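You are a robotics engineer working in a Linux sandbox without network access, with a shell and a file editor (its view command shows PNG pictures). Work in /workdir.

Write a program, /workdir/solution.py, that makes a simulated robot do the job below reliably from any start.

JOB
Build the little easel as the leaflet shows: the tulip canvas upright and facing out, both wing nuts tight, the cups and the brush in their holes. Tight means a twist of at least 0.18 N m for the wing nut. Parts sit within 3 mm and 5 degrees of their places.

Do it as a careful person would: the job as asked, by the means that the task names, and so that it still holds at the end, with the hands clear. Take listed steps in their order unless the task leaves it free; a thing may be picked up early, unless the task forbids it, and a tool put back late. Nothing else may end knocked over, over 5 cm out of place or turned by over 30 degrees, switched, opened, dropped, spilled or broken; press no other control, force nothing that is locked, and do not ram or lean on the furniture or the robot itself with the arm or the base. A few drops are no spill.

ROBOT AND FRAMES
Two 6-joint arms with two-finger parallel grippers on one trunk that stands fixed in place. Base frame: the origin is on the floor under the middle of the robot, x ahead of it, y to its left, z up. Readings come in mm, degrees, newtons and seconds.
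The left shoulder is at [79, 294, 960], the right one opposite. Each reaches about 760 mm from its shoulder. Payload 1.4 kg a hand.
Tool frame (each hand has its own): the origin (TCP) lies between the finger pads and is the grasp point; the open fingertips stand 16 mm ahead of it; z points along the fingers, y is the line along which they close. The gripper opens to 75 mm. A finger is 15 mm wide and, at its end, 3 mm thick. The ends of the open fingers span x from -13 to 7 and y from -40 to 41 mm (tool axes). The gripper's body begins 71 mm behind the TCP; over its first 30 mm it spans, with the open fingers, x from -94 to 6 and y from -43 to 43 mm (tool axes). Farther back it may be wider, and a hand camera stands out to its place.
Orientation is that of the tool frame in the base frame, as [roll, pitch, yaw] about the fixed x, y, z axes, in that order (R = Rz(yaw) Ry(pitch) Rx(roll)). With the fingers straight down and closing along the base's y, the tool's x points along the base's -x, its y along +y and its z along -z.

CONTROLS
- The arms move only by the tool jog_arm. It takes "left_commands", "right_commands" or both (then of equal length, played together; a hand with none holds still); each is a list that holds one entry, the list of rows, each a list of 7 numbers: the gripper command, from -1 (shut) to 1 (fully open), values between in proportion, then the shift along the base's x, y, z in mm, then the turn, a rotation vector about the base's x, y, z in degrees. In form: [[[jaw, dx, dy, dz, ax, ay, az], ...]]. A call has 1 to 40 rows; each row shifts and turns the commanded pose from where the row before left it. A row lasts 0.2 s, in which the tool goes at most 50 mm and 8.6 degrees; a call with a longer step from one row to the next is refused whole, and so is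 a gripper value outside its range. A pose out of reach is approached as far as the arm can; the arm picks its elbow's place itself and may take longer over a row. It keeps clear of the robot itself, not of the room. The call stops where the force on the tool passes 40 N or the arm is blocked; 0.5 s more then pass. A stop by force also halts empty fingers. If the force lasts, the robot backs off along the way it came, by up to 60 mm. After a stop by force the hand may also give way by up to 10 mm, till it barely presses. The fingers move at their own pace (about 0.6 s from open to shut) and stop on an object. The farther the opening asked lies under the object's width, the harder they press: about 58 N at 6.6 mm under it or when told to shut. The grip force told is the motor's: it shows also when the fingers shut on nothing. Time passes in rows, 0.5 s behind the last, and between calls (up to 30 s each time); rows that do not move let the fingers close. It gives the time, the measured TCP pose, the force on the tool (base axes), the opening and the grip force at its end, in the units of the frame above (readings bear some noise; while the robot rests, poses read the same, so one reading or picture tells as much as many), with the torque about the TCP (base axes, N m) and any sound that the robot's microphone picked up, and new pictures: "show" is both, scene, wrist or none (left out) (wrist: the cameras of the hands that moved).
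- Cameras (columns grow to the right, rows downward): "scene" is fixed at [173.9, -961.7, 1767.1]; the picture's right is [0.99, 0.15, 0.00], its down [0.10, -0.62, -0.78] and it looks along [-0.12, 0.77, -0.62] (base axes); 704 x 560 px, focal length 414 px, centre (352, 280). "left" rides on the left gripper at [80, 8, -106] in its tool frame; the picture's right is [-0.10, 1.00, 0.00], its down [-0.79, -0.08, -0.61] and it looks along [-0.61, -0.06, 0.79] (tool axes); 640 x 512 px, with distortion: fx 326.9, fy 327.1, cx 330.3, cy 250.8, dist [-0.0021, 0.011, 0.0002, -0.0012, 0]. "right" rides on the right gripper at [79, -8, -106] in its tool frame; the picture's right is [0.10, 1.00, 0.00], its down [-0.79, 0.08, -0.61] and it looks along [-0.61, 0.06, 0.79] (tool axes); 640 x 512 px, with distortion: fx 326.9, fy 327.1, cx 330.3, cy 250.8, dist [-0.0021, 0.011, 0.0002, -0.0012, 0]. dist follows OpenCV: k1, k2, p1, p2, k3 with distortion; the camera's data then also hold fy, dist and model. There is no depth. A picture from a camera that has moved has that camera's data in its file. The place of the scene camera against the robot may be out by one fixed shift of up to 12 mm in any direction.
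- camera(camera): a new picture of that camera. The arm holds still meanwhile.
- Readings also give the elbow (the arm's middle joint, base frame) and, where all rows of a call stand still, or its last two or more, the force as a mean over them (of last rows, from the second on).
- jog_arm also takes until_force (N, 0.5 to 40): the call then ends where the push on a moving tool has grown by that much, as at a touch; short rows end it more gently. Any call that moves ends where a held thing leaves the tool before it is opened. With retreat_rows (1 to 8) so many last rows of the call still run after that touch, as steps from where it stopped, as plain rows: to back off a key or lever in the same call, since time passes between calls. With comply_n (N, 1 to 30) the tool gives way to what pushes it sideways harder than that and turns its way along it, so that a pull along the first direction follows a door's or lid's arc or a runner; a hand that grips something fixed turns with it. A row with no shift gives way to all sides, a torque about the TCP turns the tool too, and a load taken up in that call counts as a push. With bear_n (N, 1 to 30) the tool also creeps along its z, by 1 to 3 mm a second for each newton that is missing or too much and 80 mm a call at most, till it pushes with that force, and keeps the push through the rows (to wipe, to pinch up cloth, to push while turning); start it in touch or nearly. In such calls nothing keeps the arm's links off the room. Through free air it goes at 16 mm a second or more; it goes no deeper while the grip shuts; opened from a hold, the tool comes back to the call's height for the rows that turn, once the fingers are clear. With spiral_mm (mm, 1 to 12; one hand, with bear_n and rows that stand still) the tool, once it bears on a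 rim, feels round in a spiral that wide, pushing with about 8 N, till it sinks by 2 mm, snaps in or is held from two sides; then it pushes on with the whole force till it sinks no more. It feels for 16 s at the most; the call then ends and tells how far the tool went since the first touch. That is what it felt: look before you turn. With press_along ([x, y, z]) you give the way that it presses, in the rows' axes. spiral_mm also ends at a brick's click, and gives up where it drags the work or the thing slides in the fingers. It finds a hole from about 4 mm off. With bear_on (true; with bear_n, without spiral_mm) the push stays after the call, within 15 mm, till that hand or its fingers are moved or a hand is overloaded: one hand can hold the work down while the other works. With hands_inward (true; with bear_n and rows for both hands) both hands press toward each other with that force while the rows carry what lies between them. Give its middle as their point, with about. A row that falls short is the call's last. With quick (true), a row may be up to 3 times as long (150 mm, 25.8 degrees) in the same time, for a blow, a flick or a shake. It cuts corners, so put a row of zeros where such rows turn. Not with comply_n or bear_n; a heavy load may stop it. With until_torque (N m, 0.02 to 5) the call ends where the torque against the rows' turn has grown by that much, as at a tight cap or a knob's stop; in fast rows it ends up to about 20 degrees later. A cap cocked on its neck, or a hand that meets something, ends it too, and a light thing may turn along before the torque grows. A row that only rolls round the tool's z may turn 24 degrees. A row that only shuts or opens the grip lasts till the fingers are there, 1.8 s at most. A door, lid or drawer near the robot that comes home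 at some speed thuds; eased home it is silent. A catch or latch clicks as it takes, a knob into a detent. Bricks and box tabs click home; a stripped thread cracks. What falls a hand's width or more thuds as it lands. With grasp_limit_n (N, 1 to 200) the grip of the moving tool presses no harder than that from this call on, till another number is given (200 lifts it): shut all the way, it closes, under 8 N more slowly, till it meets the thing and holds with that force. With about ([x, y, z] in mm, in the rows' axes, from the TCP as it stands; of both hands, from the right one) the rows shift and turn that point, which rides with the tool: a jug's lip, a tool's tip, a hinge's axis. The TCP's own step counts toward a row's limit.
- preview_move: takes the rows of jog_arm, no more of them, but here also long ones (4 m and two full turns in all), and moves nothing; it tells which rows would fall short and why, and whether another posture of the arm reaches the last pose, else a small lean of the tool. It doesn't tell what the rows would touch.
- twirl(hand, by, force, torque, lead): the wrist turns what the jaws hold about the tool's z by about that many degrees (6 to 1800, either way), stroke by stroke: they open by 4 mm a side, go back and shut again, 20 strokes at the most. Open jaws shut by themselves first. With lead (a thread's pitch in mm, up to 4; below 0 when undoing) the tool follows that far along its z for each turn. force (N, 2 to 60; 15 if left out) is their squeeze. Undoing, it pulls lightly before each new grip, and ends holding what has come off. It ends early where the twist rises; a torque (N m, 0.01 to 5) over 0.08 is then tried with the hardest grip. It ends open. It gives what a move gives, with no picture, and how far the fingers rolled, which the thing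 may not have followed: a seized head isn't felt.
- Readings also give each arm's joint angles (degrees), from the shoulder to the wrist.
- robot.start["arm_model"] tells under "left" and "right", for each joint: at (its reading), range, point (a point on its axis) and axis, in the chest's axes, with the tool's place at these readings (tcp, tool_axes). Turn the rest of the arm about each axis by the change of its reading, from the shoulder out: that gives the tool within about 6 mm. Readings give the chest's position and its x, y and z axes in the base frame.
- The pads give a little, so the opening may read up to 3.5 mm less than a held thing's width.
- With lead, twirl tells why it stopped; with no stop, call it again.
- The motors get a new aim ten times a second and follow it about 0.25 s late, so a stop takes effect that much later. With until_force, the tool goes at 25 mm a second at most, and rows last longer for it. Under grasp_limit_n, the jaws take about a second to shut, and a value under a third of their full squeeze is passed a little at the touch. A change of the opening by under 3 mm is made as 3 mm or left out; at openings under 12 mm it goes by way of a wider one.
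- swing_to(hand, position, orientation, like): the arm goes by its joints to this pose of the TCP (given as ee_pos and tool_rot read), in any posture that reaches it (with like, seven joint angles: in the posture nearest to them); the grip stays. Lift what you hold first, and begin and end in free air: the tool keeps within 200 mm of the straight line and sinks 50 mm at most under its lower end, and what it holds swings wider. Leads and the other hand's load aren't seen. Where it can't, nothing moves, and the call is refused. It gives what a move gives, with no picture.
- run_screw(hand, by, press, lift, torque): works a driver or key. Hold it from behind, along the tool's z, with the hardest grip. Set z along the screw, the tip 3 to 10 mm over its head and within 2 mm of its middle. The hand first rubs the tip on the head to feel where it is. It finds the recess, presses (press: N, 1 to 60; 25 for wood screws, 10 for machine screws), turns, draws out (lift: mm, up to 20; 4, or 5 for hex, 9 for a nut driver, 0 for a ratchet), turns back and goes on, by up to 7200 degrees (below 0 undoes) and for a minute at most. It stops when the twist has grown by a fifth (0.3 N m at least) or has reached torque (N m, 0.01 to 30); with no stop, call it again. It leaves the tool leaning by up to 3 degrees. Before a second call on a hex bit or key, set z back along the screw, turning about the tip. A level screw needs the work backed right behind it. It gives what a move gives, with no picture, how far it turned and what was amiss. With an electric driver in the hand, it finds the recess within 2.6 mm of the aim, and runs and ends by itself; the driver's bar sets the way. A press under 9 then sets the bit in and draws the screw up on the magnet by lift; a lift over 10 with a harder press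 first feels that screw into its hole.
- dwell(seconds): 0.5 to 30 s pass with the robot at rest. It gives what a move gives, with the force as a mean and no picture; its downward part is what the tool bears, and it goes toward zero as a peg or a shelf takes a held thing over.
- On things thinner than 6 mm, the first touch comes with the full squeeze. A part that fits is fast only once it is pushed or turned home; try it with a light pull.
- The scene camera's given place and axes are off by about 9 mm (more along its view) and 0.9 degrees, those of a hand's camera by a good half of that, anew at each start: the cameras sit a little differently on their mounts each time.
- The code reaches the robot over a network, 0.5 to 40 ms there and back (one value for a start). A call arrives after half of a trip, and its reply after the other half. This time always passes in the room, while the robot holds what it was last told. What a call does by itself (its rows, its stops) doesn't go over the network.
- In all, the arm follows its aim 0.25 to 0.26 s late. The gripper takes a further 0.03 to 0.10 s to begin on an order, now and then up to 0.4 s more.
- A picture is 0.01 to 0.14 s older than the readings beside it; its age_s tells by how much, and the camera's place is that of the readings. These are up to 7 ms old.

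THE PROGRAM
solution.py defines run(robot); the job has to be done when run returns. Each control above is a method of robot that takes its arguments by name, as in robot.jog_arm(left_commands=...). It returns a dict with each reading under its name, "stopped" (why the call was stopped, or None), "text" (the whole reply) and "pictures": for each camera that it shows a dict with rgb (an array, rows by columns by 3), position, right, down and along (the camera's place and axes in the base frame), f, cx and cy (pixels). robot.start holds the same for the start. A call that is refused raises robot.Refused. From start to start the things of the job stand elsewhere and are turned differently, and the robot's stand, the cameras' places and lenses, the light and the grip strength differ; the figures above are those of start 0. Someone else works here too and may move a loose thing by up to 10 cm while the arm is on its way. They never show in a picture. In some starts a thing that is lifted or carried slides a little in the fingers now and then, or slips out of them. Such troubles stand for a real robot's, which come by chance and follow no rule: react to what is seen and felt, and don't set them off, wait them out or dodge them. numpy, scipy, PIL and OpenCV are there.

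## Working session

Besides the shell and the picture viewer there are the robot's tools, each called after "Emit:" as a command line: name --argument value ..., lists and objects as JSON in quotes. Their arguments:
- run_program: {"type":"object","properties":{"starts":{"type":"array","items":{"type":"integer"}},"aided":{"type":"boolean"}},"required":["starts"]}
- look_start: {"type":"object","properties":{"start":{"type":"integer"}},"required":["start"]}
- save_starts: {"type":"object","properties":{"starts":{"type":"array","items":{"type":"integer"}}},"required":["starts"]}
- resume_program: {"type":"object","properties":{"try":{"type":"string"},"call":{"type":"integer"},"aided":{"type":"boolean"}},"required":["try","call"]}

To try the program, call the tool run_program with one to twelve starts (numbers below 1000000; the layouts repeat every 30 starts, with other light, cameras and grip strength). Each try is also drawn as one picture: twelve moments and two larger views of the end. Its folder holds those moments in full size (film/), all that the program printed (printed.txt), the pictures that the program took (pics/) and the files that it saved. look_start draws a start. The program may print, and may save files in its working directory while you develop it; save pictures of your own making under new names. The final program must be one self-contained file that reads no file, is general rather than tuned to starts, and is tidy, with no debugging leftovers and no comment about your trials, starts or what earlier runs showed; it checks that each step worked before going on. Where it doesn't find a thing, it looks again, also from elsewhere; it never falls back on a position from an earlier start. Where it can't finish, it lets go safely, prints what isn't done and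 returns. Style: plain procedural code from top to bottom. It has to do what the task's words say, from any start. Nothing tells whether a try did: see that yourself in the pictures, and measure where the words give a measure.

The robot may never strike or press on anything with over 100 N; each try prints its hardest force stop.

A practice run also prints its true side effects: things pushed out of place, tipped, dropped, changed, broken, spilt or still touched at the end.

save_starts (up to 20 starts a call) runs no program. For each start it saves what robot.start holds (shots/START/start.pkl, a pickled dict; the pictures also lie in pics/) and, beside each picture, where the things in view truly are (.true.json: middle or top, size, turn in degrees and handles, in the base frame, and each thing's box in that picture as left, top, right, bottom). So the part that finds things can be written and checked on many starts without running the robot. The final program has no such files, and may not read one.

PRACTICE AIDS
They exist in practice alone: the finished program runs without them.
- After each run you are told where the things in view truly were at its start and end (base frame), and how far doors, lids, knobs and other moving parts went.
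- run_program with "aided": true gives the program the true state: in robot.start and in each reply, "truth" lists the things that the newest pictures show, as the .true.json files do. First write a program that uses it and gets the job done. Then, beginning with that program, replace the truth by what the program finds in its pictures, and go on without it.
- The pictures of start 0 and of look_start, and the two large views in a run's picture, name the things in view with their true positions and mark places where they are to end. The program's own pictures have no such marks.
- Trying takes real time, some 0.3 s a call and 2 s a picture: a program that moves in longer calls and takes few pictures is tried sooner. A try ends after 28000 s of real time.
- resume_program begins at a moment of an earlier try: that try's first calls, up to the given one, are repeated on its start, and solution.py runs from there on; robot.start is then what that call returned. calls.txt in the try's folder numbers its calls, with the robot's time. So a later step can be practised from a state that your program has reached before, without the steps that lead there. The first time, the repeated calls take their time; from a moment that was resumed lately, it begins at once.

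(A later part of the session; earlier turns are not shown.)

```bash
cd /workdir && cat src/job.py; cat src/dev3.py; cat sim.py; cat simall.sh; cat lg.sh
```

```text
# ---------------------------------------------------------------- sliding the base to where all steps are within reach

RIM = np.array([(x, y, -18) for x in np.linspace(-120, 120, 25) for y in np.linspace(-75, 75, 16) if abs(x) == 120 or abs(y) == 75])


def base_room(poses, thing):
    """How near the base comes to the thing in each of the poses."""
    return room(apply(poses, RIM), np.full(len(RIM), 5.0), boxes_of(thing['model'], thing['pose']))


def room_to_stay(poses, stay):
    """How near the base comes, in each of the poses, to the things that stay where they are; -1 off the table."""
    free = np.min([base_room(poses, S['things'][name]) for name in stay], 0)
    return np.where(on_table(apply(poses, RIM * [0.85, 0.8, 1]), 0).all(1), free, -1)


def site_cost(site):
    """How awkward the steps are with the base at that site."""
    total = 0
    for step in STEPS[S['done']:]:
        things, kind = scene_at(site, step), step['kind']
        cost = both_hands(place_costs, step, things)[0]
        if kind in STORED:
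            poses = np.array([thing['pose'] for thing in S['things'].values() if thing['kind'] == kind])
            cost = np.minimum((both_hands(pick_costs, kind, poses, scenery(things))[0] + cost[:, None]).min((0, 2)).max(), cost.min() + 15)
        total += cost.min()
        if np.isinf(total):
            break
        if kind == 'peg':
            beside = [scene_at(site @ shift(x, y), step) for x, y in ((6, 0), (-6, 0), (0, 6), (0, -6))]
            total += 4 * sum(np.isinf(both_hands(pinch_costs, step, scene, 4)[0].min()) for scene in beside)
    return total


def fixtures():
    return [name for name, thing in S['things'].items() if thing['kind'] in HOLDERS + STORED]


def choose_site():
    """Settles on the pose for the base that best weighs easy steps against a long slide."""
    W, stay = S['things']['base']['pose'], fixtures()
    x, y, yaw = np.array(list(itertools.product(range(385, 440, 15), range(-220, 221, 20), range(-110, -69, 10)))).T
    sites = np.concatenate([[W], shift(x, y, W[2, 3]) @ rz(yaw)])
    cost = norm(gap(W, sites)[:, :2]) / 60 + np.abs(gap(W, sites)[:, 5]) / 40 + 3 * (np.arange(len(sites)) > 0)
    cost += ((sites[:, 0, 3] - 410) / 25) ** 2 + (sites[:, 1, 3] / 150) ** 2 + (wrap(yaw_of(sites) + 90) / 20) ** 2
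    cost[1:] += np.where(room_to_stay(sites[1:], stay) > 9, 0, np.inf)
    cost += 3 * np.sum([base_room(sites, thing) < 8 for thing in without('base', *stay).values()], 0)
    tried = {}
    while np.isfinite(cost.min()) and np.isfinite(list(tried.values())).sum() < 8 and len(tried) < 40:
        k = cost.argmin()
        tried[k], cost[k] = cost[k] + site_cost(sites[k]), np.inf
        cost += 1.5 * (norm(gap(sites[k], sites)) < 25)
    log('sites', *['%s %.0f: %.1f' % (sites[k][:2, 3].round(), yaw_of(sites[k]), tried[k]) for k in tried])
    if np.isinf(min(tried.values(), default=np.inf)):
        raise Trouble('there is no room to build the easel')
    S['site'] = sites[min(tried, key=tried.get)]
    return True


def slides(start, site, count=600):
    """Ways to slide the base to the site, each turning it mostly at one place, and their lengths."""
    chance, way = np.random.default_rng(0), gap(start, site)
    paths, lengths = [], []
    for k in range(count):
        turn = way[5] - 360 * np.sign(way[5]) * (abs(way[5]) > 120 and k % 2)
        via = way[:2] * chance.uniform() + chance.normal(0, 60, 2) * chance.uniform() * (k > 1)
        first, second = np.sort(chance.uniform(-0.7, 1.7, 2).clip(0, 1))
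        keys = np.array([(0, 0, 0), (*via, turn * first), (*via, turn * second), (*way[:2], turn)])
        gone = np.concatenate([[0], np.cumsum(norm(np.diff(keys, axis=0) * [1, 1, 2]) + 1e-6)])
        paths.append(nudged(start, np.column_stack([np.interp(np.linspace(0, gone[-1], 31), gone, key) for key in keys.T])))
        lengths.append(gone[-1])
    return np.array(paths), np.array(lengths)


def holds(path, things):
    """The moves, each with one grip, that take the base along the path; None if a stretch is out of reach."""
    cost, T = both_hands(pick_costs, 'base', path, scenery(things))
    cost, moves, first = cost + [grip['cost'] for grip in KINDS['base']['grips']], [], 0
    while first < len(path) - 1:
        worst = np.maximum.accumulate(cost[:, first:], 1)
        gain = np.arange(worst.shape[1])[:, None] * 6.0 / len(path) - worst - 50 * (np.arange(worst.shape[1]) == 0)[:, None]
        gain[:, -1] += 2
        side, count, grip = np.unravel_index(gain.argmax(), gain.shape)
        if count == 0:
            return None
        moves.append(dict(name='base', hand=list(SIDE)[side], grip=KINDS['base']['grips'][grip], T=T[side, first, grip], askew=0.0,
                          path=path[first:first + count + 1], cost=2 + worst[side, count, grip]))
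        first += count
    return moves


def plan_slide(stay):
    """The path for the base, the parts that lie in its way, and the first move along it."""
    W = S['things']['base']['pose']
    paths, lengths = slides(W, S['site'])
    poses, loose = paths.reshape(-1, 4, 4), list(without('base', *stay))
    free = room_to_stay(poses, stay).reshape(len(paths), -1)
    free = (free - np.minimum(free[:, :1] - 7, 0) * np.linspace(1, 0, free.shape[1])).min(1)
    near = np.array([base_room(poses, S['things'][name]).reshape(len(paths), -1) for name in loose])
    hit = (near < np.minimum(near[:, :, :1] - 2, 10)).any(2).T
    cost = np.where(free > 4, lengths / 100 + 20 / np.maximum(free, 1) + 3 * hit.sum(1), np.inf)
    plans = []
    for k in np.argsort(cost)[:40]:
        if np.isinf(cost[k]) or len(plans) > 3:
            break
        blockers = [name for name, touched in zip(loose, hit[k]) if touched]
        moves = holds(paths[k], without('base', *blockers))
        plans += [(cost[k] + sum(move['cost'] for move in moves), paths[k], blockers, moves)] if moves else []
    if not plans:
        raise Trouble('the base cannot be slid to a place within reach')
    cost, path, blockers, moves = min(plans, key=lambda plan: plan[0])
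    log('slide plan', cost, path[[0, 15, -1], :2, 3].ravel(), blockers, [(move['hand'], len(move['path']), round(move['cost'], 1)) for move in moves])
    return path, blockers, moves[0]


def slide(move):
    """Grips the wall between the cup holes and slides the base along the move's path."""
    hand = move['hand']
    grasp(move)
    held = S['held']
    poses = move['path'] @ inv(held['pose'])
    poses = frame(np.linspace(1, 0, len(poses))[:, None] * gap(poses[0], tool(hand))[:3]) @ poses
    drive(hand, poses[1:], 3.5 * unit(np.diff(poses[:, :3, 3], axis=0)), PAD[:3, 3], (12, 4))
    settle(hand, poses[-1], PAD[:3, 3], 3)
    relax(hand)
    pose = tool(hand) @ held['pose']
    log('slid', gap(move['path'][-1], pose))
    S['held'], S['things']['base'] = None, easel(shift(*pose[:2, 3], move['path'][0, 2, 3]) @ rz(yaw_of(pose)))
    set_grip(hand, wide('base'))
    retreat(hand)
    if not follow_base([look(hand)], 20):
        S['doubts'].add('base')


def carry_out(move):
    """Makes a planned move of a part from one place on the table to another."""
    log('=== MOVE', move['name'], move['hand'], move['cost'], move['askew'], move['spot'][:2, 3] if 'spot' in move else move.get('way'))
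    if np.isinf(move['cost']):
        raise Trouble('the ' + move['name'] + ' is out of reach')
    if 'way' in move:
        return drag(move)
    pick(move)
    put_down(move['hand'], move['spot'])
    if move['askew']:
        S['doubts'].add(move['name'])


def at_site():
    way = gap(S['things']['base']['pose'], S['site'])
    return norm(way[:2]) < 9 and abs(way[5]) < 4 and np.isfinite(site_cost(S['things']['base']['pose']))


def place_base():
    """Clears the way for the base and slides it on towards its site. True once it is there."""
    stay = fixtures()
    while not at_site():
        path, blockers, first = plan_slide(stay)
        if not blockers:
            slide(first)
            return False
        swept = [box for pose in path[::2] for box in boxes_of(BASE, pose)]
        swept += [(T, low - 8, high + 8) for T, low, high in swept]
        for name in blockers:
            move = plan_move(name, None, swept)
            if np.isfinite(move['cost']):
                carry_out(move)
                return False
        stay += blockers
    return True


def tidy_up():
    """Moves one part that would be out of reach once the easel has grown. True if there is none."""
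    for name, thing in without('base').items():
        kind = thing['kind']
        if kind not in HOLDERS + STORED:
            then = scene_at(S['site'], last_step(kind))
            now, later = (both_hands(pick_costs, kind, thing['pose'][None], scenery(dict(then, base=base)))[0] + own_costs(kind)
                          for base in (S['things']['base'], then['base']))
            behind = norm(apply(inv(S['site']) @ thing['pose'], thing['model']['points'])[:, :2] - [0, 150]).min() < 200
            if later.min() > now.min() + 2 or np.isinf(later.min()) and behind:
                move = plan_move(name, None)
                if np.isfinite(move['cost']):
                    carry_out(move)
                    return False
    return True


def learn_site():
    """Looks at the base from several sides, so that the arms are best known where they will work."""
    S['marks'].append(S['things']['base']['pose'])
    for hand in SIDE:
        park(OTHER[hand])
        study_base(hand, 3)
    S['site'] = S['things']['base']['pose']
    return True


# ---------------------------------------------------------------- the job

def build(step):
    """Makes the next move for this step."""
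    S['site'] = S['things']['base']['pose']
    names = [name for name, thing in S['things'].items() if thing['kind'] == step['kind']]
    move = min((plan_move(name, step) for name in names), key=lambda move: move['cost'])
    if 'goal' not in move or np.isinf(move['cost']):
        return carry_out(move)
    log('=== FIT', move['name'], move['hand'], move['cost'])
    pick(move)
    S['failed'].append(move)
    hands = bring(step, move['goal'])
    checkpoint(goal=move['goal'], hands=hands)
    S['held']['step'] = step
    insert(step, move['goal'], hands)
    S['failed'].pop()
    release(step, move['goal'])


def release(step, goal):
    """Lets go of the part in the easel, and notes it as still to be checked."""
    hand = S['held']['hand']
    seat = frame(step['out'] * height_of(step, goal) * (step['kind'] == 'peg')) @ goal
    relax(hand)
    held = let_go(hand)
    S['things'][held['name']] = dict(new_thing(held['kind'], S['things']['base']['pose'] @ seat), seat=seat, by=hand)
    S['unchecked'] = held['name']
    retreat(hand)


def check(step):
    """Counts the step as done if its part is seen in its place; else the part has to be sought."""
    name = S['unchecked']
    there = step['kind'] == 'nut' or is_there(name, step)
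    log_truth(name)
    if there and step['kind'] == 'peg' and not pinch_home(name, step):
        raise Trouble('the ' + name + ' would not go home')
    S['unchecked'] = None
    if not there:
        S['doubts'].add(name)
        raise Trouble('the ' + name + ' did not stay in its place')
    del S['things'][name]
    S.update(done=S['done'] + 1, failed=[])
    S['things']['base'] = easel(S['things']['base']['pose'])


def free_hands():
    """Puts down what a hand still holds and draws both hands back from the work."""
    held = S['held']
    if held and 'step' in held:
        hand, step = held['hand'], held.pop('step')
        S['goal'][hand], W = tool(hand), S['things']['base']['pose']
        goal = min(step['goal'] @ KINDS[held['kind']]['same'], key=lambda goal: norm(gap(W @ goal, tool(hand) @ held['pose'])[3:]))
        glide(hand, frame(W[:3, :3] @ step['out'] * max(step['lead'] + 12 - height_of(step, goal), 0)) @ tool(hand), 4)
        if held['kind'] == 'peg' and height_of(step, goal) < step['lead'] + 2:
            release(step, goal)
    if S['held'] and held['kind'] == 'base':
        S['things']['base'] = easel(tool(held['hand']) @ let_go(held['hand'])['pose'])
        S['doubts'].add('base')
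    elif S['held']:
        park(OTHER[held['hand']])
        put_down(held['hand'], held['source'])
    for hand in SIDE:
        if tool(hand)[2, 3] < TABLE + 230:
            S['lag'][hand] = np.zeros(6)
            retreat(hand, 30)
    S['upset'] = False


def has_strayed():
    """True if the easel has been pushed far from its site, or to where a step can't be done."""
    W = S['things']['base']['pose']
    away = norm(gap(S['marks'][-1], W) * [1, 1, 0, 0, 0, 2])
    return away > 35 or away > 2 and np.isinf(site_cost(W))


PREPARATIONS = (choose_site, place_base, learn_site, tidy_up)


def work_on():
    """Does the one thing that is due next."""
    if S['upset']:
        free_hands()
    elif S['doubts']:
        hunt(min(S['doubts']))
    elif S['unchecked']:
        check(STEPS[S['done']])
    elif S['prepared'] < len(PREPARATIONS):
        S['prepared'] += PREPARATIONS[S['prepared']]()
    elif has_strayed():
        S['prepared'] = 0
    else:
        build(STEPS[S['done']])


def finish_step():
    """Works till one more step is done, and sorts out whatever goes wrong on the way."""
    done, troubles = S['done'], []
    while S['done'] == done:
        try:
            checkpoint()
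            work_on()
            troubles.append(None)
        except Trouble as trouble:
            log('TROUBLE', trouble)
            S['upset'] = True
            troubles.append(trouble)
        if len(troubles) > 70 or sum(map(bool, troubles)) > 9:
            raise next(filter(None, troubles[::-1]), Trouble('the parts keep getting in each other\'s way'))


def run(robot):
    begin(robot)
    try:
        survey()
        while S['done'] < len(STEPS):
            finish_step()
        print('The easel is built.')
    except Trouble as trouble:
        print('Stopped because', trouble, '- still to be fitted:', ', '.join(step['kind'] for step in STEPS[S['done']:]))
        with contextlib.suppress(Trouble):
            free_hands()
    for hand in SIDE:
        with contextlib.suppress(Trouble):
            park(hand)
    log_end()


LIMIT = 4
def run(robot):
    import glob
    t = robot.start['time']; found = []
    for d in sorted(glob.glob('/workdir/runs/0*')):
        if os.path.exists(d + '/calls.txt') and int(d.split('/')[-1][:3]) >= 34:
            for line in open(d + '/calls.txt'):
                w = line.split()
                if w and w[0].isdigit() and abs(float(w[1]) - t) < 0.06 and os.path.exists(d + '/state_%s.pk' % w[0]): found.append((int(w[0]), d))
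    n, d = max(found)
    restore(robot, d + '/state_%d.pk' % n); log('resumed', d, n)
    if 'done' not in S:
        S.update(done=len(S.pop('placed')), prepared=4, unchecked=None, keep_off=[], upset=False); S['things']['base'] = easel(S['things']['base']['pose'])
    try:
        while S['done'] < LIMIT: finish_step()
        print('done', S['done'])
    except Trouble as trouble: print('stopped', trouble)
    for hand in SIDE: look(hand)
    log_truth()
# offline planning test: python sim.py 0,1,2 [v]
exec(open('/workdir/fake.py').read())
def layout(k):
    now={'time':0}
    for h in SIDE:
        P=posture(h,250,480,1000,30,10); now.update({h+'_ee_pos':P[:3,3],h+'_tool_rot':Rotation.from_matrix(P[:3,:3]).as_euler('xyz',degrees=True),h+'_opening':75,h+'_gripper_force':0})
    begin(Fake(now)); S['things'],S['table']=pickle.load(open(f'layouts/{k}.pk','rb'))
    v=pickle.load(open('tmp/cal_35.pk','rb'))[2][-1]
    for h in SIDE: S['blank'][h]=dict({k:v[k] for k in ('fx','fy','cx','cy','dist')},hand=h); S['blank'][h]['blocked']=np.zeros((512,640),np.uint8); S['blank'][h]['blocked']=cover(S['blank'][h],gripper(75),inv(S['mount'][h]),3)
def follow_base(*a): return True
def is_there(*a): return True
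def see_fitted(view,name,step):
    t=S['things'][name]; t['looks']=t.get('looks',0)+1
    return frame(step['out']*(14 if t['looks']==1 else 0))@step['goal'],S['things']['base']['pose']
def study_base(*a): pass
def hunt(name): S['doubts'].discard(name)
def insert(step,goal,hands): settle(hands[0],way_in(step,goal,step['lead'])); glide(hands[0],way_in(step,goal,{'washer':3,'peg':14}.get(step['kind'],0)))
def watch(*a): return []
OUT=[]
def log(*a):
    if VERB[0] and a[0] not in('  settle','gripped','lifted'): print(round(time.time()-t0),*[round(float(x),2) if isinstance(x,(float,np.floating)) else x for x in a],flush=True)
    if a[0]=='=== MOVE': OUT.append('mv(%s %s %.0f%s)'%(a[1],a[2][0],a[3],' a%d'%a[4] if a[4] else ' DRAG%s'%a[5][:2].round() if a[5] is not None and len(a[5])==3 else ''))
    if a[0]=='=== FIT': OUT.append('%s%s%.0f'%(a[1][:3],a[2][0].upper(),a[3]))
    if a[0]=='TROUBLE':
        OUT.append('[%s]'%a[1])
        if sum(o[0]=='[' for o in OUT)>2: raise a[1]
    if a[0]=='pinch': OUT.append('pinch%.0f/%.0f'%tuple(a[1]))
    if a[0]=='slid': OUT.append('slide')
def plot(extra=()):
    im=np.full((400,700,3),255,np.uint8)
    def px(P): return np.int32(np.c_[350-P[:,1]/2,440-P[:,0]/2])
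    for n,t in list(S['things'].items())+list(extra):
        for b in t['model']['solids'][:(1 if n=='leaflet' else 99)]: cv2.polylines(im,[cv2.convexHull(px(apply(t['pose'],b['corners'])))],True,(0,0,0) if n else (0,0,255),1)
        if n=='base':
            for c,a,r in BASE['rings']: cv2.circle(im,tuple(px(apply(t['pose'],[c]))[0].tolist()),int(r/2),(255,0,0),1)
        cv2.putText(im,n,tuple(px(t['pose'][None,:3,3])[0].tolist()),0,.35,(0,120,0))
    cv2.rectangle(im,(350-218,440-82),(350+218,400),(128,128,128),-1)
    for x in range(200,801,100): cv2.putText(im,str(x),(0,440-x//2),0,.3,(0,0,0))
    for y in range(-600,601,100): cv2.putText(im,str(y),(340-y//2,10),0,.3,(0,0,0))
    return im
if __name__=='__main__':
  VERB[0]=len(sys.argv)>2
  for k in map(int,sys.argv[1].split(',')):
    layout(k); t0=time.time(); OUT.clear()
    try:
        while S['done']<len(STEPS):
            if any(t['kind']==STEPS[S['done']]['kind'] for t in S['things'].values()): finish_step()
            else: S['done']+=1; S['things']['base']=easel(S['things']['base']['pose']); OUT.append('-')
    except Trouble as e: pickle.dump({k:v for k,v in S.items()},open(f'tmp/fail{k}.pk','wb')); OUT.append('FAILED %s'%e)
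    print(k,'site' in S and (S['site'][:2,3].round(),round(float(yaw_of(S['site'])))),' '.join(OUT),'%.0fs'%(time.time()-t0),flush=True)
#!/bin/bash
export OMP_NUM_THREADS=1; cd /workdir
echo ${1:-$(seq 0 29)} | tr ', ' '\n\n' | xargs -P2 -I{} sh -c 'timeout 400 python sim.py {} > tmp/sim_{}.txt 2>&1'
for k in $(echo ${1:-$(seq 0 29)} | tr ',' ' '); do tail -2 tmp/sim_$k.txt | sed 's/array//; s/\[the [a-z0-9 ]* is out of reach\]/!/g'; done
#!/bin/bash
for d in runs/$1*; do echo "## $d"; grep -v "fit \|calibrate\|mount\|settle\|line_up\|leans\|watch\|frame\|eased\|gripped\|'base'" $d/log.txt | cut -c1-${2:-150}; done
```

```bash
cd /workdir && cat tmp/g1.py; echo ----; cat tmp/g3.py; echo ----; cat tmp/g4.py; echo ----; cat fake.py; ls runs | tail -60 | tr '\n' ' '; df -h /workdir | tail -1
```

```text
# offline survey check: python tmp/g1.py DIR...
import sys,resource,time
exec(open('/workdir/dev.py').read())
for f in ('work','job'): exec(compile(open(f'src/{f}.py').read(),f'src/{f}.py','exec'))
LOG=[]
def log(*a): LOG.append(a)
def log_fit(*a): pass
TRUE={'easel base':('base',(0,0,-13)),'easel upright':('upright',(0,0,82.5)),'ledge peg':('peg',(0,-1,0)),'canvas ledge':('ledge',(0,-10.25,13)),'tulip canvas':('canvas',(0,0,45)),
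'canvas clamp':('clamp',(0,-14.6,6)),'easel crossbar':('crossbar',(0,0,6)),'washer':('washer',(0,0,1)),'wing nut':('nut',(0,0,8)),'dipper cup':('cup',(0,0,21)),'red paintbrush':('brush',(0,0,65))}
def prepare(d,count=12):
    vs=run_views(d); S.clear()
    S.update(sights=[],marks=[],errors={h:ARM_USUAL.copy() for h in SIDE},mount={},things={},held=None,blank={},doubts=set(),failed=[],keep_off=[],table=np.array([[100,-820],[860,840]]),prepared=0,done=0,unchecked=None,upset=False)
    now={}
    for h in SIDE:
        P=posture(h,250,480,1000,30,10); now.update({h+'_ee_pos':P[:3,3],h+'_tool_rot':Rotation.from_matrix(P[:3,:3]).as_euler('xyz',degrees=True),h+'_opening':75})
    S['now']=now
    tr={}
    for v in vs:
        for t in v['truth'] or []: tr[(t['name'],tuple(t['centre']))]=t
    use=[]
    for h in SIDE:
        own=[v for v in vs if v['hand']==h]; S['mount'][h]=own[3]['mount']; use+=own[3:(9 if int(d[5:8])<37 else 10)]
    rest=[v for v in vs if not any(v is u for u in use) and v['n']>use[-1]['n']]
    views=[full(v) for v in use]
    for v in views: v['pose']=camera_pose(v['hand'],v['q'])
    find_table(views); learn_from_base(views); find_table(views)
    return views,list(tr.values()),rest
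def report(tr):
    b=[t for t in tr if t['name']=='easel base'][0]; Wt=shift(*b['centre'])@shift(z=13)@rz(b['yaw']); X=Wt@inv(S['things']['base']['pose']); out=[]
    for n,t in S['things'].items():
        c=[(k,v[1]) for k,v in TRUE.items() if v[0]==t['kind']]
        if c:
            p=apply(X@t['pose'],c[0][1]); own=[q for q in tr if q['name']==c[0][0]]
            e=min([norm(p-q['centre']) for q in own]+[999])
            if e>(4 if t['kind']!='washer' else 14): out.append('%s off %.0f'%(n,e))
    return out
if __name__=='__main__':
  for d in sys.argv[1:]:
    t0=time.time(); LOG.clear(); views,tr,rest=prepare(d)
    for name in SOUGHT:
        locate(views,name)
        if name in S['things']: add_contents(name,views)
    print(d[5:],'missing',[n for n in SOUGHT if n not in S['things']],report(tr),S['table'].ravel(),'%.0fs %dMB'%(time.time()-t0,resource.getrusage(0).ru_maxrss/1000),flush=True)
    print('    ',' '.join('%s%.2f/%.2f'%(a[1][:3],*a[2]) for a in LOG if a[0]=='locate' and len(a)>2))
----
import sys; args=sys.argv[1:]; __name__='x'
exec(open('/workdir/tmp/g1.py').read())
views,tr,rest=prepare(args[0]); name=args[1]; kind=name.split()[0]
for n in SOUGHT:
    if n.split()[0]==kind: break
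    locate(views,n)
    if n in S['things']: add_contents(n,views)
ims=[]
for score,poses in guesses(views,kind,KINDS[kind]['rest'],5):
    masks=[covered(v) for v in views]; points=KINDS[kind]['model']['points']
    shown = [np.sqrt(pixels(view, apply(poses[0], points), mask)[1].clip(0)).sum() for view, mask in zip(views, masks)]
    best = [views[k] for k in np.argsort(shown)[-3:]]
    S['things'][name]=new_thing(kind,poses[0]); judge(best,name,5); s=judge(best,name,2); rs=[sight(v,name,2) for v in best]
    print(score,poses[0][:2,3],yaw_of(poses[0]),s,[(r['count'],round(float(r['support']),2)) for r in rs])
    if len(ims)<9: ims+=[draw(v,[(KINDS[kind]['model'],r['C'])],300) for v,r in zip(best,rs) if r['count']]
    del S['things'][name]
montage(ims,'tmp/a.png',3); print(resource.getrusage(0).ru_maxrss)
----
import sys; __name__='x'
exec(open('/workdir/tmp/g1.py').read())
for d in sorted(glob.glob('runs/034_*')+glob.glob('runs/03[678]_*')):
    fs=sorted(glob.glob(d+'/state_*.pk'),key=lambda f:int(f.split('_')[-1][:-3]))
    if not fs: continue
    s,now,extra=pickle.load(open(fs[0],'rb')); S.clear(); S.update(s); S['done']=0; k=int(d.split('start')[1])%30
    tr={}
    for v in loadall(d+'/views.pk')[:24]:
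        for t in v['truth'] or []: tr[(t['name'],tuple(t['centre']))]=t
    th={n:(easel(t['pose']) if n=='base' else new_thing(t['kind'],t['pose'])) for n,t in S['things'].items()}; th['stand']['model']=STAND
    pickle.dump((th,S['table']),open(f'layouts/{k}.pk','wb'))
    print(d[5:],len(th),report(list(tr.values())),round(float(yaw_of(th['canvas']['pose']))),th['leaflet']['pose'][:2,3].round(),round(float(yaw_of(th['leaflet']['pose']))),S['table'].ravel().round())
----
# offline kinematic stand-in, for planner tests
import sys,os,glob,time,pickle,json
os.chdir('/workdir')
FILES=['kin','vis','models','parts','devlog','ctl','plan','find','work','job']
for f in FILES:
    if os.path.exists(f'src/{f}.py'): exec(compile(open(f'src/{f}.py').read(),f'src/{f}.py','exec'))
from tools_m import *
VERB=[0]
def log(*a):
    if VERB[0]: print(*[round(float(x),2) if isinstance(x,(float,np.floating)) else x for x in a])
def log_call(*a): D['n']+=1
def log_fit(*a): pass
def log_truth(*a): pass
def checkpoint(**k): pass
class Fake:
    def __init__(s,now): s.now=dict(now,stopped=None,text=''); s.start=s.now; s.width=0
    def jog_arm(s,**kw):
        s.now=dict(s.now)
        for h in SIDE:
            if h+'_commands' not in kw: continue
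            T=S['aim'][h].copy()
            for r in kw[h+'_commands'][0]:
                assert norm(np.array(r[1:4]))<=50 and norm(np.array(r[4:]))<=8.6,r
                T=frame(T[:3,3]+r[1:4],rot(r[4:])@T[:3,:3]); s.now['time']+=.2
            s.now[h+'_ee_pos']=T[:3,3].tolist(); s.now[h+'_tool_rot']=Rotation.from_matrix(T[:3,:3]).as_euler('xyz',degrees=True).tolist()
            s.now[h+'_opening']=max((r[0]+1)*37.5,s.width if r[0]==-1 else 0); s.now['time']+=.5
        return s.now
def look(hand):
    D['v']+=1; q=angles(hand); return dict(S['blank'][hand],hand=hand,q=q,opening=opening(hand),pose=camera_pose(hand,q),n=0)
def sight(view,name,*a,**k):
    S['robot'].width=KINDS[S['things'][name]['kind']]['grips'][0]['width']-.7; return dict(support=1,count=200,pose=S['things'][name]['pose'])
def sight_held(view,*a,**k): return dict(support=1,count=200,pose=S['held']['pose'])
def line_up(step,hands): D['v']+=len(hands); return 2
def resume(path):
    e=restore(None,path); S['robot']=Fake(S['now']); S['now']=S['robot'].now; return e

TRUE={'easel base':('base',(0,0,-13)),'easel upright':('upright',(0,0,82.5)),'ledge peg':('peg',(0,-1,0)),'canvas ledge':('ledge',(0,-10.25,13)),'tulip canvas':('canvas',(0,0,45)),
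'canvas clamp':('clamp',(0,-14.6,6)),'easel crossbar':('crossbar',(0,0,6)),'washer':('washer',(0,0,1)),'wing nut':('nut',(0,0,8)),'dipper cup':('cup',(0,0,21)),'red paintbrush':('brush',(0,0,65))}
def things_from_truth(tr):
    out={}
    for t in tr:
        if t['name'] not in TRUE: continue
        kind,c=TRUE[t['name']]; P=shift(*t['centre'])@rz(t['yaw'])@(ry(90) if kind=='upright' else np.eye(4))@inv(frame(c))
        name=kind if kind not in('upright','peg','washer','nut','cup') else kind+(' 2' if kind+' 1' in out else ' 1')
        out[name]=dict(kind=kind,model=KINDS[kind]['model'],pose=P)
    b,c=out['brush']['pose'][:3,3],out['canvas']['pose'][:3,3]
    out['rack']=dict(kind='rack',model=RACK,pose=shift(b[0],b[1],TABLE)); out['stand']=dict(kind='stand',model=STAND,pose=shift(c[0],c[1],TABLE)@rz(-90))
    out['leaflet']=dict(kind='leaflet',model=shape(10,block(-5,100,-230,230,0,80),block(40,200,-230,230,80,170),block(90,200,-230,230,170,270)),pose=shift(b[0]+105,b[1]+230,TABLE))
    S['table']=(b[0]-348,b[1]-400,b[1]+800)
    return out
SURVEY = [(400, 370, 1020, 5, 25), (300, 330, 1000, 0, 0), (300, 200, 990, -90, 0), (330, 110, 1000, -80, 22), (400, 110, 1020, -15, 25), (310, 100, 990, -20, 0)]
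018_start74 018_start75 019_start63 019_start75 020_start63 020_start74 021_start63 022_start63 023_start63 024_start63 025_start63 026_start63 027_start63 028_start63 029_start63 030_start63 031_start63 032_start63 033_start63 034_start12 034_start14 034_start19 034_start7 035_start12 036_start0 036_start1 036_start10 036_start11 036_start13 036_start2 036_start3 036_start4 036_start5 036_start6 036_start8 036_start9 037_start10 037_start15 037_start16 037_start17 037_start18 037_start20 037_start21 037_start22 037_start5 038_start23 038_start24 038_start25 038_start26 038_start27 038_start28 038_start29 039_start0 039_start10 039_start12 039_start18 039_start2 039_start21 039_start5 039_start8 /dev/vda        252G  4.5G   77G   6% /
```

```bash
cd /workdir && grep -n "washer" runs/039_start8*/log.txt | grep -v "things" | head -40 | cut -c1-200
```

```text
2405:[859] === FIT washer 2 right 2.84
2406:[862]   fit washer 2 n 90 sup 0.86 [-1.27 -6.5  -0.29  0.01  0.03  0.  ]
2409:[869] gripped washer 2 17.4 51.4 [1.01 2.14 1.25]
2414:[874]   fit held washer 2 n 56 sup 0.91 [-0.25 -0.08 -0.11  0.05 -0.05 -0.04]
2417:[874]   fit washer 2 n 35 sup 0.71 [ 0.83  0.23 -0.05 -0.04  0.1  -0.03]
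2423:[878]   fit held washer 2 n 56 sup 0.91 [-0.25 -0.11 -0.06  0.07  0.03 -0.06]
2426:[878]   fit washer 2 n 37 sup 0.65 [ 1.29  0.15 -0.31 -0.18  0.06 -0.01]
2432:[885]   fit held washer 2 n 46 sup 0.7 [-0.22 -0.   -0.22  0.02 -0.16 -0.02]
2435:[885]   fit washer 2 n 21 sup 0.76 [-2.4  -0.1   1.08 -0.01 -0.28 -0.1 ]
2441:[890]   fit held washer 2 n 56 sup 0.89 [-0.24 -0.08 -0.25  0.05 -0.36 -0.04]
2444:[890]   fit washer 2 n 35 sup 0.77 [ 1.32 -0.06 -0.46 -0.03  0.13 -0.  ]
2451:[897]   fit held washer 2 n 56 sup 0.9 [-0.28 -0.08 -0.1   0.04  0.02 -0.04]
2454:[897]   fit washer 2 n 42 sup 0.67 [ 1.36 -0.24 -0.52 -0.04  0.11  0.  ]
2460:[903]   fit held washer 2 n 46 sup 0.81 [-0.26 -0.08 -0.18  0.01 -0.17 -0.01]
2463:[903]   fit washer 2 n 27 sup 0.56 [-1.72  0.    0.83  0.06 -0.23 -0.06]
2469:[908]   fit held washer 2 n 55 sup 0.91 [-0.28 -0.1  -0.17  0.06 -0.2  -0.05]
2472:[908]   fit washer 2 n 36 sup 0.72 [ 0.84 -0.06 -0.28 -0.02  0.1   0.  ]
2479:[917]   fit held washer 2 n 56 sup 0.88 [-0.29 -0.08 -0.15  0.05 -0.05 -0.04]
2482:[917]   fit washer 2 n 46 sup 0.76 [ 2.09 -0.19 -0.84 -0.1   0.2   0.02]
2489:[925]   fit held washer 2 n 56 sup 0.9 [-0.24 -0.07 -0.35  0.04 -0.48 -0.03]
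2492:[925]   fit washer 2 n 37 sup 0.73 [ 1.53 -0.12 -0.73 -0.1   0.17  0.03]
2499:[931]   fit held washer 2 n 56 sup 0.88 [-0.3  -0.08 -0.17  0.03 -0.09 -0.02]
2502:[931]   fit washer 2 n 39 sup 0.74 [ 1.45 -0.01 -0.31 -0.1   0.07 -0.  ]
2508:[938]   fit held washer 2 n 45 sup 0.74 [-0.27 -0.02 -0.26  0.   -0.22 -0.  ]
2511:[938]   fit washer 2 n 24 sup 0.71 [-1.94 -0.05  1.04 -0.04 -0.3  -0.11]
2517:[943]   fit held washer 2 n 56 sup 0.91 [-0.3  -0.08 -0.15  0.04 -0.05 -0.03]
2520:[943]   fit washer 2 n 37 sup 0.78 [ 1.49  0.08 -0.35 -0.04  0.09 -0.02]
2527:[952]   fit held washer 2 n 56 sup 0.87 [-0.32 -0.06 -0.2   0.03 -0.04 -0.02]
2530:[952]   fit washer 2 n 40 sup 0.77 [ 1.19 -0.19 -0.49 -0.08  0.11  0.01]
2536:[958]   fit held washer 2 n 47 sup 0.75 [-0.32 -0.02 -0.29  0.01 -0.23 -0.01]
2539:[958]   fit washer 2 n 26 sup 0.65 [-1.98 -0.11  1.   -0.04 -0.27 -0.11]
2545:[963]   fit held washer 2 n 56 sup 0.94 [-0.33 -0.08 -0.24  0.02 -0.2  -0.02]
2548:[963]   fit washer 2 n 35 sup 0.83 [ 1.29 -0.03 -0.4  -0.02  0.09 -0.  ]
2555:[969]   fit held washer 2 n 56 sup 0.92 [-0.33 -0.09 -0.36  0.02 -0.5  -0.02]
2558:[969]   fit washer 2 n 37 sup 0.7 [ 0.66 -0.08 -0.33 -0.08  0.11  0.01]
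2564:[976]   fit held washer 2 n 45 sup 0.78 [-0.29 -0.01 -0.23  0.01 -0.15 -0.01]
2567:[976]   fit washer 2 n 71 sup 0.43 [ 4.81  1.62 -2.9   0.07  0.57  0.38]
2572:[981]   fit placed washer 2 n 92 sup 0.79 [  0.09   1.01   0.14   0.87   0.07 180.  ]
2573:[981] placed washer 2 right 0.82 92 0.79 [0.09 1.01 0.14] 1.01
2574:[981]   TRUTH washer [-56.64  35.49 173.  ] yaw 113.0 tilt 0 [938.0, 940.0]
```

```bash
cd /workdir && sed -n '2574,2700p' runs/039_start8*/log.txt | grep -v settle | cut -c1-170 | head -70; cat dev.py | head -80
```

```text
[981]   TRUTH washer [-56.64  35.49 173.  ] yaw 113.0 tilt 0 [938.0, 940.0]
[981] === FIT washer 1 right 3.04
[984]   fit washer 1 n 106 sup 0.22 [ 3.14 -4.68 -0.02 -0.01 -0.    0.  ]
[984] TROUBLE the washer 1 is not where it was
[987]   fit washer 1 n 90 sup 0.4 [ 7.87 -0.04  0.04 -0.01  0.01  0.  ]
[987]   fit washer 1 n 76 sup 0.34 [ 5.04 -5.23  0.25  0.    0.    0.  ]
[987]   fit washer 1 n 62 sup 0.5 [-0.5   2.72 -0.05  0.01  0.01  0.01]
[987]   fit washer 1 n 62 sup 0.52 [-0.36  0.05 -0.04  0.01  0.    0.  ]
[987]   fit washer 1 n 62 sup 0.5 [-0.53  2.72 -0.05  0.01  0.01  0.01]
[987]   fit washer 1 n 62 sup 0.52 [-0.09  0.03 -0.01  0.01  0.01  0.01]
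[987]   fit washer 1 n 46 sup 0.0 [ 0.  0.  0. -0. -0. -0.]
[987]   fit washer 1 n 0 sup 0.0 [ 0.64 -0.57  0.15 -0.15 -0.16  0.06]
[987]   fit washer 1 n 46 sup 0.0 [ 0.  0.  0. -0.  0.  0.]
[987]   fit washer 1 n 0 sup 0.0 [ 0.64 -0.57  0.15 -0.15 -0.16  0.06]
[987]   fit washer 1 n 46 sup 0.39 [10.45  1.23  0.38 -0.   -0.    0.  ]
[987]   fit washer 1 n 44 sup 0.43 [ 0.4  -0.01  0.03  0.   -0.   -0.  ]
[987]   fit washer 1 n 46 sup 0.39 [10.45  1.23  0.38 -0.   -0.    0.  ]
[987]   fit washer 1 n 44 sup 0.43 [ 0.4  -0.01  0.03  0.   -0.   -0.  ]
[987]   fit washer 1 n 36 sup 0.47 [ 2.18 -1.14  0.09 -0.   -0.   -0.01]
[987]   fit washer 1 n 25 sup 0.64 [ 1.76  0.15  0.12 -0.   -0.   -0.  ]
[987]   fit washer 1 n 36 sup 0.47 [ 2.18 -1.14  0.09 -0.   -0.   -0.01]
[987]   fit washer 1 n 25 sup 0.64 [ 1.76  0.15  0.12 -0.   -0.   -0.  ]
[987]   fit washer 1 n 0 sup 0.0 [ 1.89 -1.8   0.55 -0.35 -0.46 -0.28]
[987]   fit washer 1 n 0 sup 0.0 [-0.09 -0.5  -0.15 -0.11  0.03 -0.05]
[987]   fit washer 1 n 0 sup 0.0 [ 1.89 -1.8   0.55 -0.35 -0.46 -0.28]
[987]   fit washer 1 n 0 sup 0.0 [-0.09 -0.5  -0.15 -0.11  0.03 -0.05]
[987] locate washer 1 [0.64 0.49] [0.64 0.49] [0.43 0.51] [0.43 0.51]
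[989]   fit washer 1 n 90 sup 0.4 [ 7.87 -0.04  0.04 -0.01  0.01  0.  ]
[989]   fit washer 1 n 100 sup 0.25 [-6.77 -4.54 -0.36 -0.02  0.01  0.01]
[989]   fit washer 1 n 76 sup 0.34 [ 6.01 -4.91  0.29  0.    0.    0.  ]
[989]   fit washer 1 n 105 sup 0.23 [ 2.12 -2.49 -0.04  0.01  0.    0.  ]
[989]   fit washer 1 n 0 sup 0.0 [ 0.12  2.54  2.09  0.37 -0.26  0.3 ]
[989]   fit washer 1 n 62 sup 0.5 [-0.54  0.72 -0.04  0.01  0.01  0.01]
[989]   fit washer 1 n 0 sup 0.0 [ 0.05  1.01  0.83  0.15 -0.1   0.12]
[989]   fit washer 1 n 62 sup 0.52 [-0.08  0.02 -0.01  0.01  0.01  0.01]
[989]   fit washer 1 n 0 sup 0.0 [ 0.12  2.54  2.09  0.37 -0.26  0.3 ]
[989]   fit washer 1 n 62 sup 0.5 [-0.41  0.71 -0.03  0.01  0.01  0.01]
[989]   fit washer 1 n 0 sup 0.0 [ 0.05  1.01  0.83  0.15 -0.1   0.12]
[989]   fit washer 1 n 62 sup 0.52 [-0.2   0.02 -0.02  0.01  0.01  0.01]
[989]   fit washer 1 n 0 sup 0.0 [ 0. -0.  0. -0. -0.  0.]
[989]   fit washer 1 n 46 sup 0.0 [ 0.  0.  0. -0. -0. -0.]
[989]   fit washer 1 n 0 sup 0.0 [ 0. -0.  0. -0. -0.  0.]
[989]   fit washer 1 n 0 sup 0.0 [ 0.64 -0.57  0.15 -0.15 -0.16  0.06]
[989]   fit washer 1 n 0 sup 0.0 [ 0. -0.  0. -0. -0. -0.]
[989]   fit washer 1 n 46 sup 0.0 [ 0.  0.  0. -0.  0.  0.]
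[989]   fit washer 1 n 0 sup 0.0 [ 0. -0.  0. -0. -0. -0.]
[989]   fit washer 1 n 0 sup 0.0 [ 0.64 -0.57  0.15 -0.15 -0.16  0.06]
[989]   fit washer 1 n 0 sup 0.0 [-0. -0.  0.  0. -0.  0.]
[989]   fit washer 1 n 79 sup 0.17 [-14.86   6.87   0.27   0.     0.     0.  ]
[989]   fit washer 1 n 0 sup 0.0 [-0. -0.  0.  0. -0. -0.]
[989]   fit washer 1 n 79 sup 0.18 [0.13 1.22 0.14 0.   0.   0.  ]
[989]   fit washer 1 n 0 sup 0.0 [-0. -0.  0.  0. -0.  0.]
[989]   fit washer 1 n 78 sup 0.18 [-14.76   7.18   0.29   0.     0.     0.  ]
[989]   fit washer 1 n 0 sup 0.0 [-0. -0.  0.  0. -0.  0.]
[989]   fit washer 1 n 82 sup 0.18 [-0.19  0.42  0.03  0.    0.    0.  ]
[989]   fit washer 1 n 0 sup 0.0 [-0. -0.  0.  0. -0.  0.]
[989]   fit washer 1 n 50 sup 0.3 [ 2.66  5.2   0.37 -0.   -0.   -0.  ]
[989]   fit washer 1 n 0 sup 0.0 [-0. -0.  0.  0.  0. -0.]
[989]   fit washer 1 n 50 sup 0.29 [ 0.93  1.88  0.21 -0.   -0.   -0.  ]
[989]   fit washer 1 n 0 sup 0.0 [-0. -0.  0.  0. -0. -0.]
[989]   fit washer 1 n 50 sup 0.3 [ 2.66  5.2   0.37 -0.   -0.   -0.  ]
[989]   fit washer 1 n 0 sup 0.0 [-0. -0.  0. -0.  0.  0.]
[989]   fit washer 1 n 50 sup 0.29 [ 0.93  1.88  0.21 -0.   -0.   -0.  ]
[989]   fit washer 1 n 0 sup 0.0 [ 2.35  3.95 -1.89  0.66 -0.12  0.57]
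[989]   fit washer 1 n 0 sup 0.0 [-0.  0.  0. -0. -0.  0.]
[989]   fit washer 1 n 0 sup 0.0 [-0.  0.  0.  0. -0. -0.]
[989]   fit washer 1 n 22 sup 0.0 [-0.  0.  0. -0. -0.  0.]
[989]   fit washer 1 n 0 sup 0.0 [ 2.35  3.95 -1.89  0.66 -0.12  0.57]
[989]   fit washer 1 n 0 sup 0.0 [-0.  0.  0. -0. -0. -0.]
[989]   fit washer 1 n 0 sup 0.0 [-0.  0.  0.  0. -0.  0.]
import sys,os,glob
os.chdir('/workdir')
for f in ('kin','vis','models','parts','ctl','plan','find'):
    if os.path.exists(f'src/{f}.py'): exec(compile(open(f'src/{f}.py').read(),f'src/{f}.py','exec'))
from tools_m import *
np.set_printoptions(precision=2,suppress=True,linewidth=180)
def campose(p): return frame(p['position'],Rotation.from_matrix(np.array([p['right'],p['down'],p['along']]).T).as_matrix())
def draw(view,items,scale=3,crop=None,pad=15,flip=True):
    im=view['rgb'][:,:,::-1].astype(np.uint8); uvs=[]
    for model,C,*o in items:
        pts,_,_=contour(view,model,C,*o); uvs.append(project(view,apply(C,pts)))
    if crop is None:
        a=np.vstack(uvs); crop=(max(0,int(a[:,0].min()-pad)),max(0,int(a[:,1].min()-pad)),int(a[:,0].max()+pad),int(a[:,1].max()+pad))
    im=im[crop[1]:crop[3],crop[0]:crop[2]]
    if scale>50: scale=scale/max(im.shape[:2])
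    im=cv2.resize(im,None,fx=scale,fy=scale,interpolation=cv2.INTER_CUBIC)
    for k,uv in enumerate(uvs):
        for u,v in (uv-crop[:2]+0.5)*scale-0.5: cv2.circle(im,(int(u*8),int(v*8)),8,((255,255,0),(255,0,255),(0,255,0),(0,0,255))[k%4],-1,cv2.LINE_AA,3)
    return np.ascontiguousarray(im[::-1,::-1]) if flip else im
def rectify(view,C,x0,x1,y0,y1,z,s=6,grid=10):
    g=np.stack(np.meshgrid(x0+(np.arange((x1-x0)*s))/s,y1-np.arange((y1-y0)*s)/s,[z]),-1)[:,:,0]
    im=sample(view['rgb'],project(view,apply(C,g)))[:,:,::-1].astype(np.uint8).copy(); ov=im.copy()
    for x in range(int(np.ceil(x0/grid))*grid,x1,grid):
        cv2.line(ov,((x-x0)*s,0),((x-x0)*s,9999),(255,255,255),1); cv2.putText(im,str(x),((x-x0)*s+1,10),0,0.35,(255,255,0),1)
    for y in range(int(np.ceil(y0/grid))*grid,y1,grid):
        cv2.line(ov,(0,(y1-y)*s),(9999,(y1-y)*s),(255,255,255),1); cv2.putText(im,str(y),(0,(y1-y)*s-1),0,0.35,(255,255,0),1)
    return cv2.addWeighted(im,0.75,ov,0.25,0)
import json
def run_views(d):
    """views of a run (lazy): list of dicts with 'file'"""
    vs=loadall(d+'/views.pk'); fs=[f for f in sorted(glob.glob(d+'/pics/*.png'),key=lambda f:int(os.path.basename(f).split('_')[0])) if not os.path.basename(f).startswith('000_') and ('left.png' in f or 'right.png' in f)]
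    if len(fs)!=len(vs): print('count mismatch',len(fs),len(vs))
    for v,f in zip(vs,fs): v['file']=f
    return vs
def full(v):
    w=make_view({'rgb':cv2.imread(v['file'])[:,:,::-1],'f':v['fx'],'fy':v['fy'],'cx':v['cx'],'cy':v['cy'],'dist':v['dist']}); w.update(v)
    w['blocked']=cover(w,gripper(round(v['opening'])),inv(v['mount']),3); return w
def rd(r,h): return frame(r[h+'_ee_pos'],Rotation.from_euler('xyz',r[h+'_tool_rot'],degrees=True).as_matrix())
def log(*a): pass
def truth_pose(t):
    c=np.array(t['centre'],float); n=t['name']; T=shift(*c)@rz(t['yaw'])
    return T
def calibrated(d,verbose=False):
    """survey views of a run, calibrated against the base (found by truth)"""
    vs=[full(v) for v in run_views(d)]
    S.clear(); S.update(sights=[],errors={h:ARM_USUAL.copy() for h in SIDE},mount={})
    for v in vs: S['mount'][v['hand']]=v['mount']
    tr={}
    for v in vs:
        for t in v['truth'] or []: tr[(t['name'],tuple(t['centre']))]=t
    b=[t for t in tr.values() if t['name']=='easel base'][0]
    S['marks']=[truth_pose(b)@shift(z=13)]
    vs=[v for v in vs if v['opening']>70]
    for rnd in range(2):
        S['sights']=[]
        for v in vs:
            v['pose']=camera_pose(v['hand'],v['q']); C=inv(v['pose'])@S['marks'][0]
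            if rnd==0: C=best_shift(v,BASE,C,45)
            r=fit(v,BASE,C,[30,30,30,8,8,8],widths=(8,6,4,2.5,1.5,1,.8))
            if verbose: print(v['n'],r['count'],round(r['support'],2))
            if r['support']>.75 and r['count']>100: note_sight(v,r,0)
        calibrate()
    for v in vs: v['pose']=camera_pose(v['hand'],v['q'])
    return vs,list(tr.values())
def show_fits(d,ns,out='tmp/a.png',cols=3,size=480,pad=25,crop=True):
    fs=loadall(d+'/fits.pk'); vs={v['n']:v for v in run_views(d)}; ims=[]
    for n in ns:
        im=cv2.imread(vs[n]['file']); own=[f for f in fs if f['n']==n]
        a=np.vstack([f['uv'] for f in own]+[np.zeros((0,2))])
        c=(max(0,int(a[:,0].min()-pad)),max(0,int(a[:,1].min()-pad)),int(a[:,0].max()+pad),int(a[:,1].max()+pad)) if len(a) and crop else (0,0,640,512)
        im=im[c[1]:c[3],c[0]:c[2]]; sc=size/max(im.shape[:2]); im=cv2.resize(im,None,fx=sc,fy=sc,interpolation=cv2.INTER_CUBIC)
        for k,f in enumerate(own):
            for u,v in (f['uv']-c[:2]+0.5)*sc-0.5: cv2.circle(im,(int(u*8),int(v*8)),6,((255,255,0),(255,0,255),(0,255,0),(0,0,255))[k%4],-1,cv2.LINE_AA,3)
        im=np.ascontiguousarray(im[::-1,::-1]); cv2.putText(im,'%d %s'%(n,vs[n]['hand'][0]),(3,14),0,0.5,(0,255,255),1); ims.append(im)
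    montage(ims,out,cols)

def zoom(d,ns,out,name='washer',r=55,cols=4,size=400,dots=True):
    fs=loadall(d+'/fits.pk'); vs={v['n']:v for v in run_views(d)}; ims=[]
    for n in ns:
        if n not in vs: continue
```

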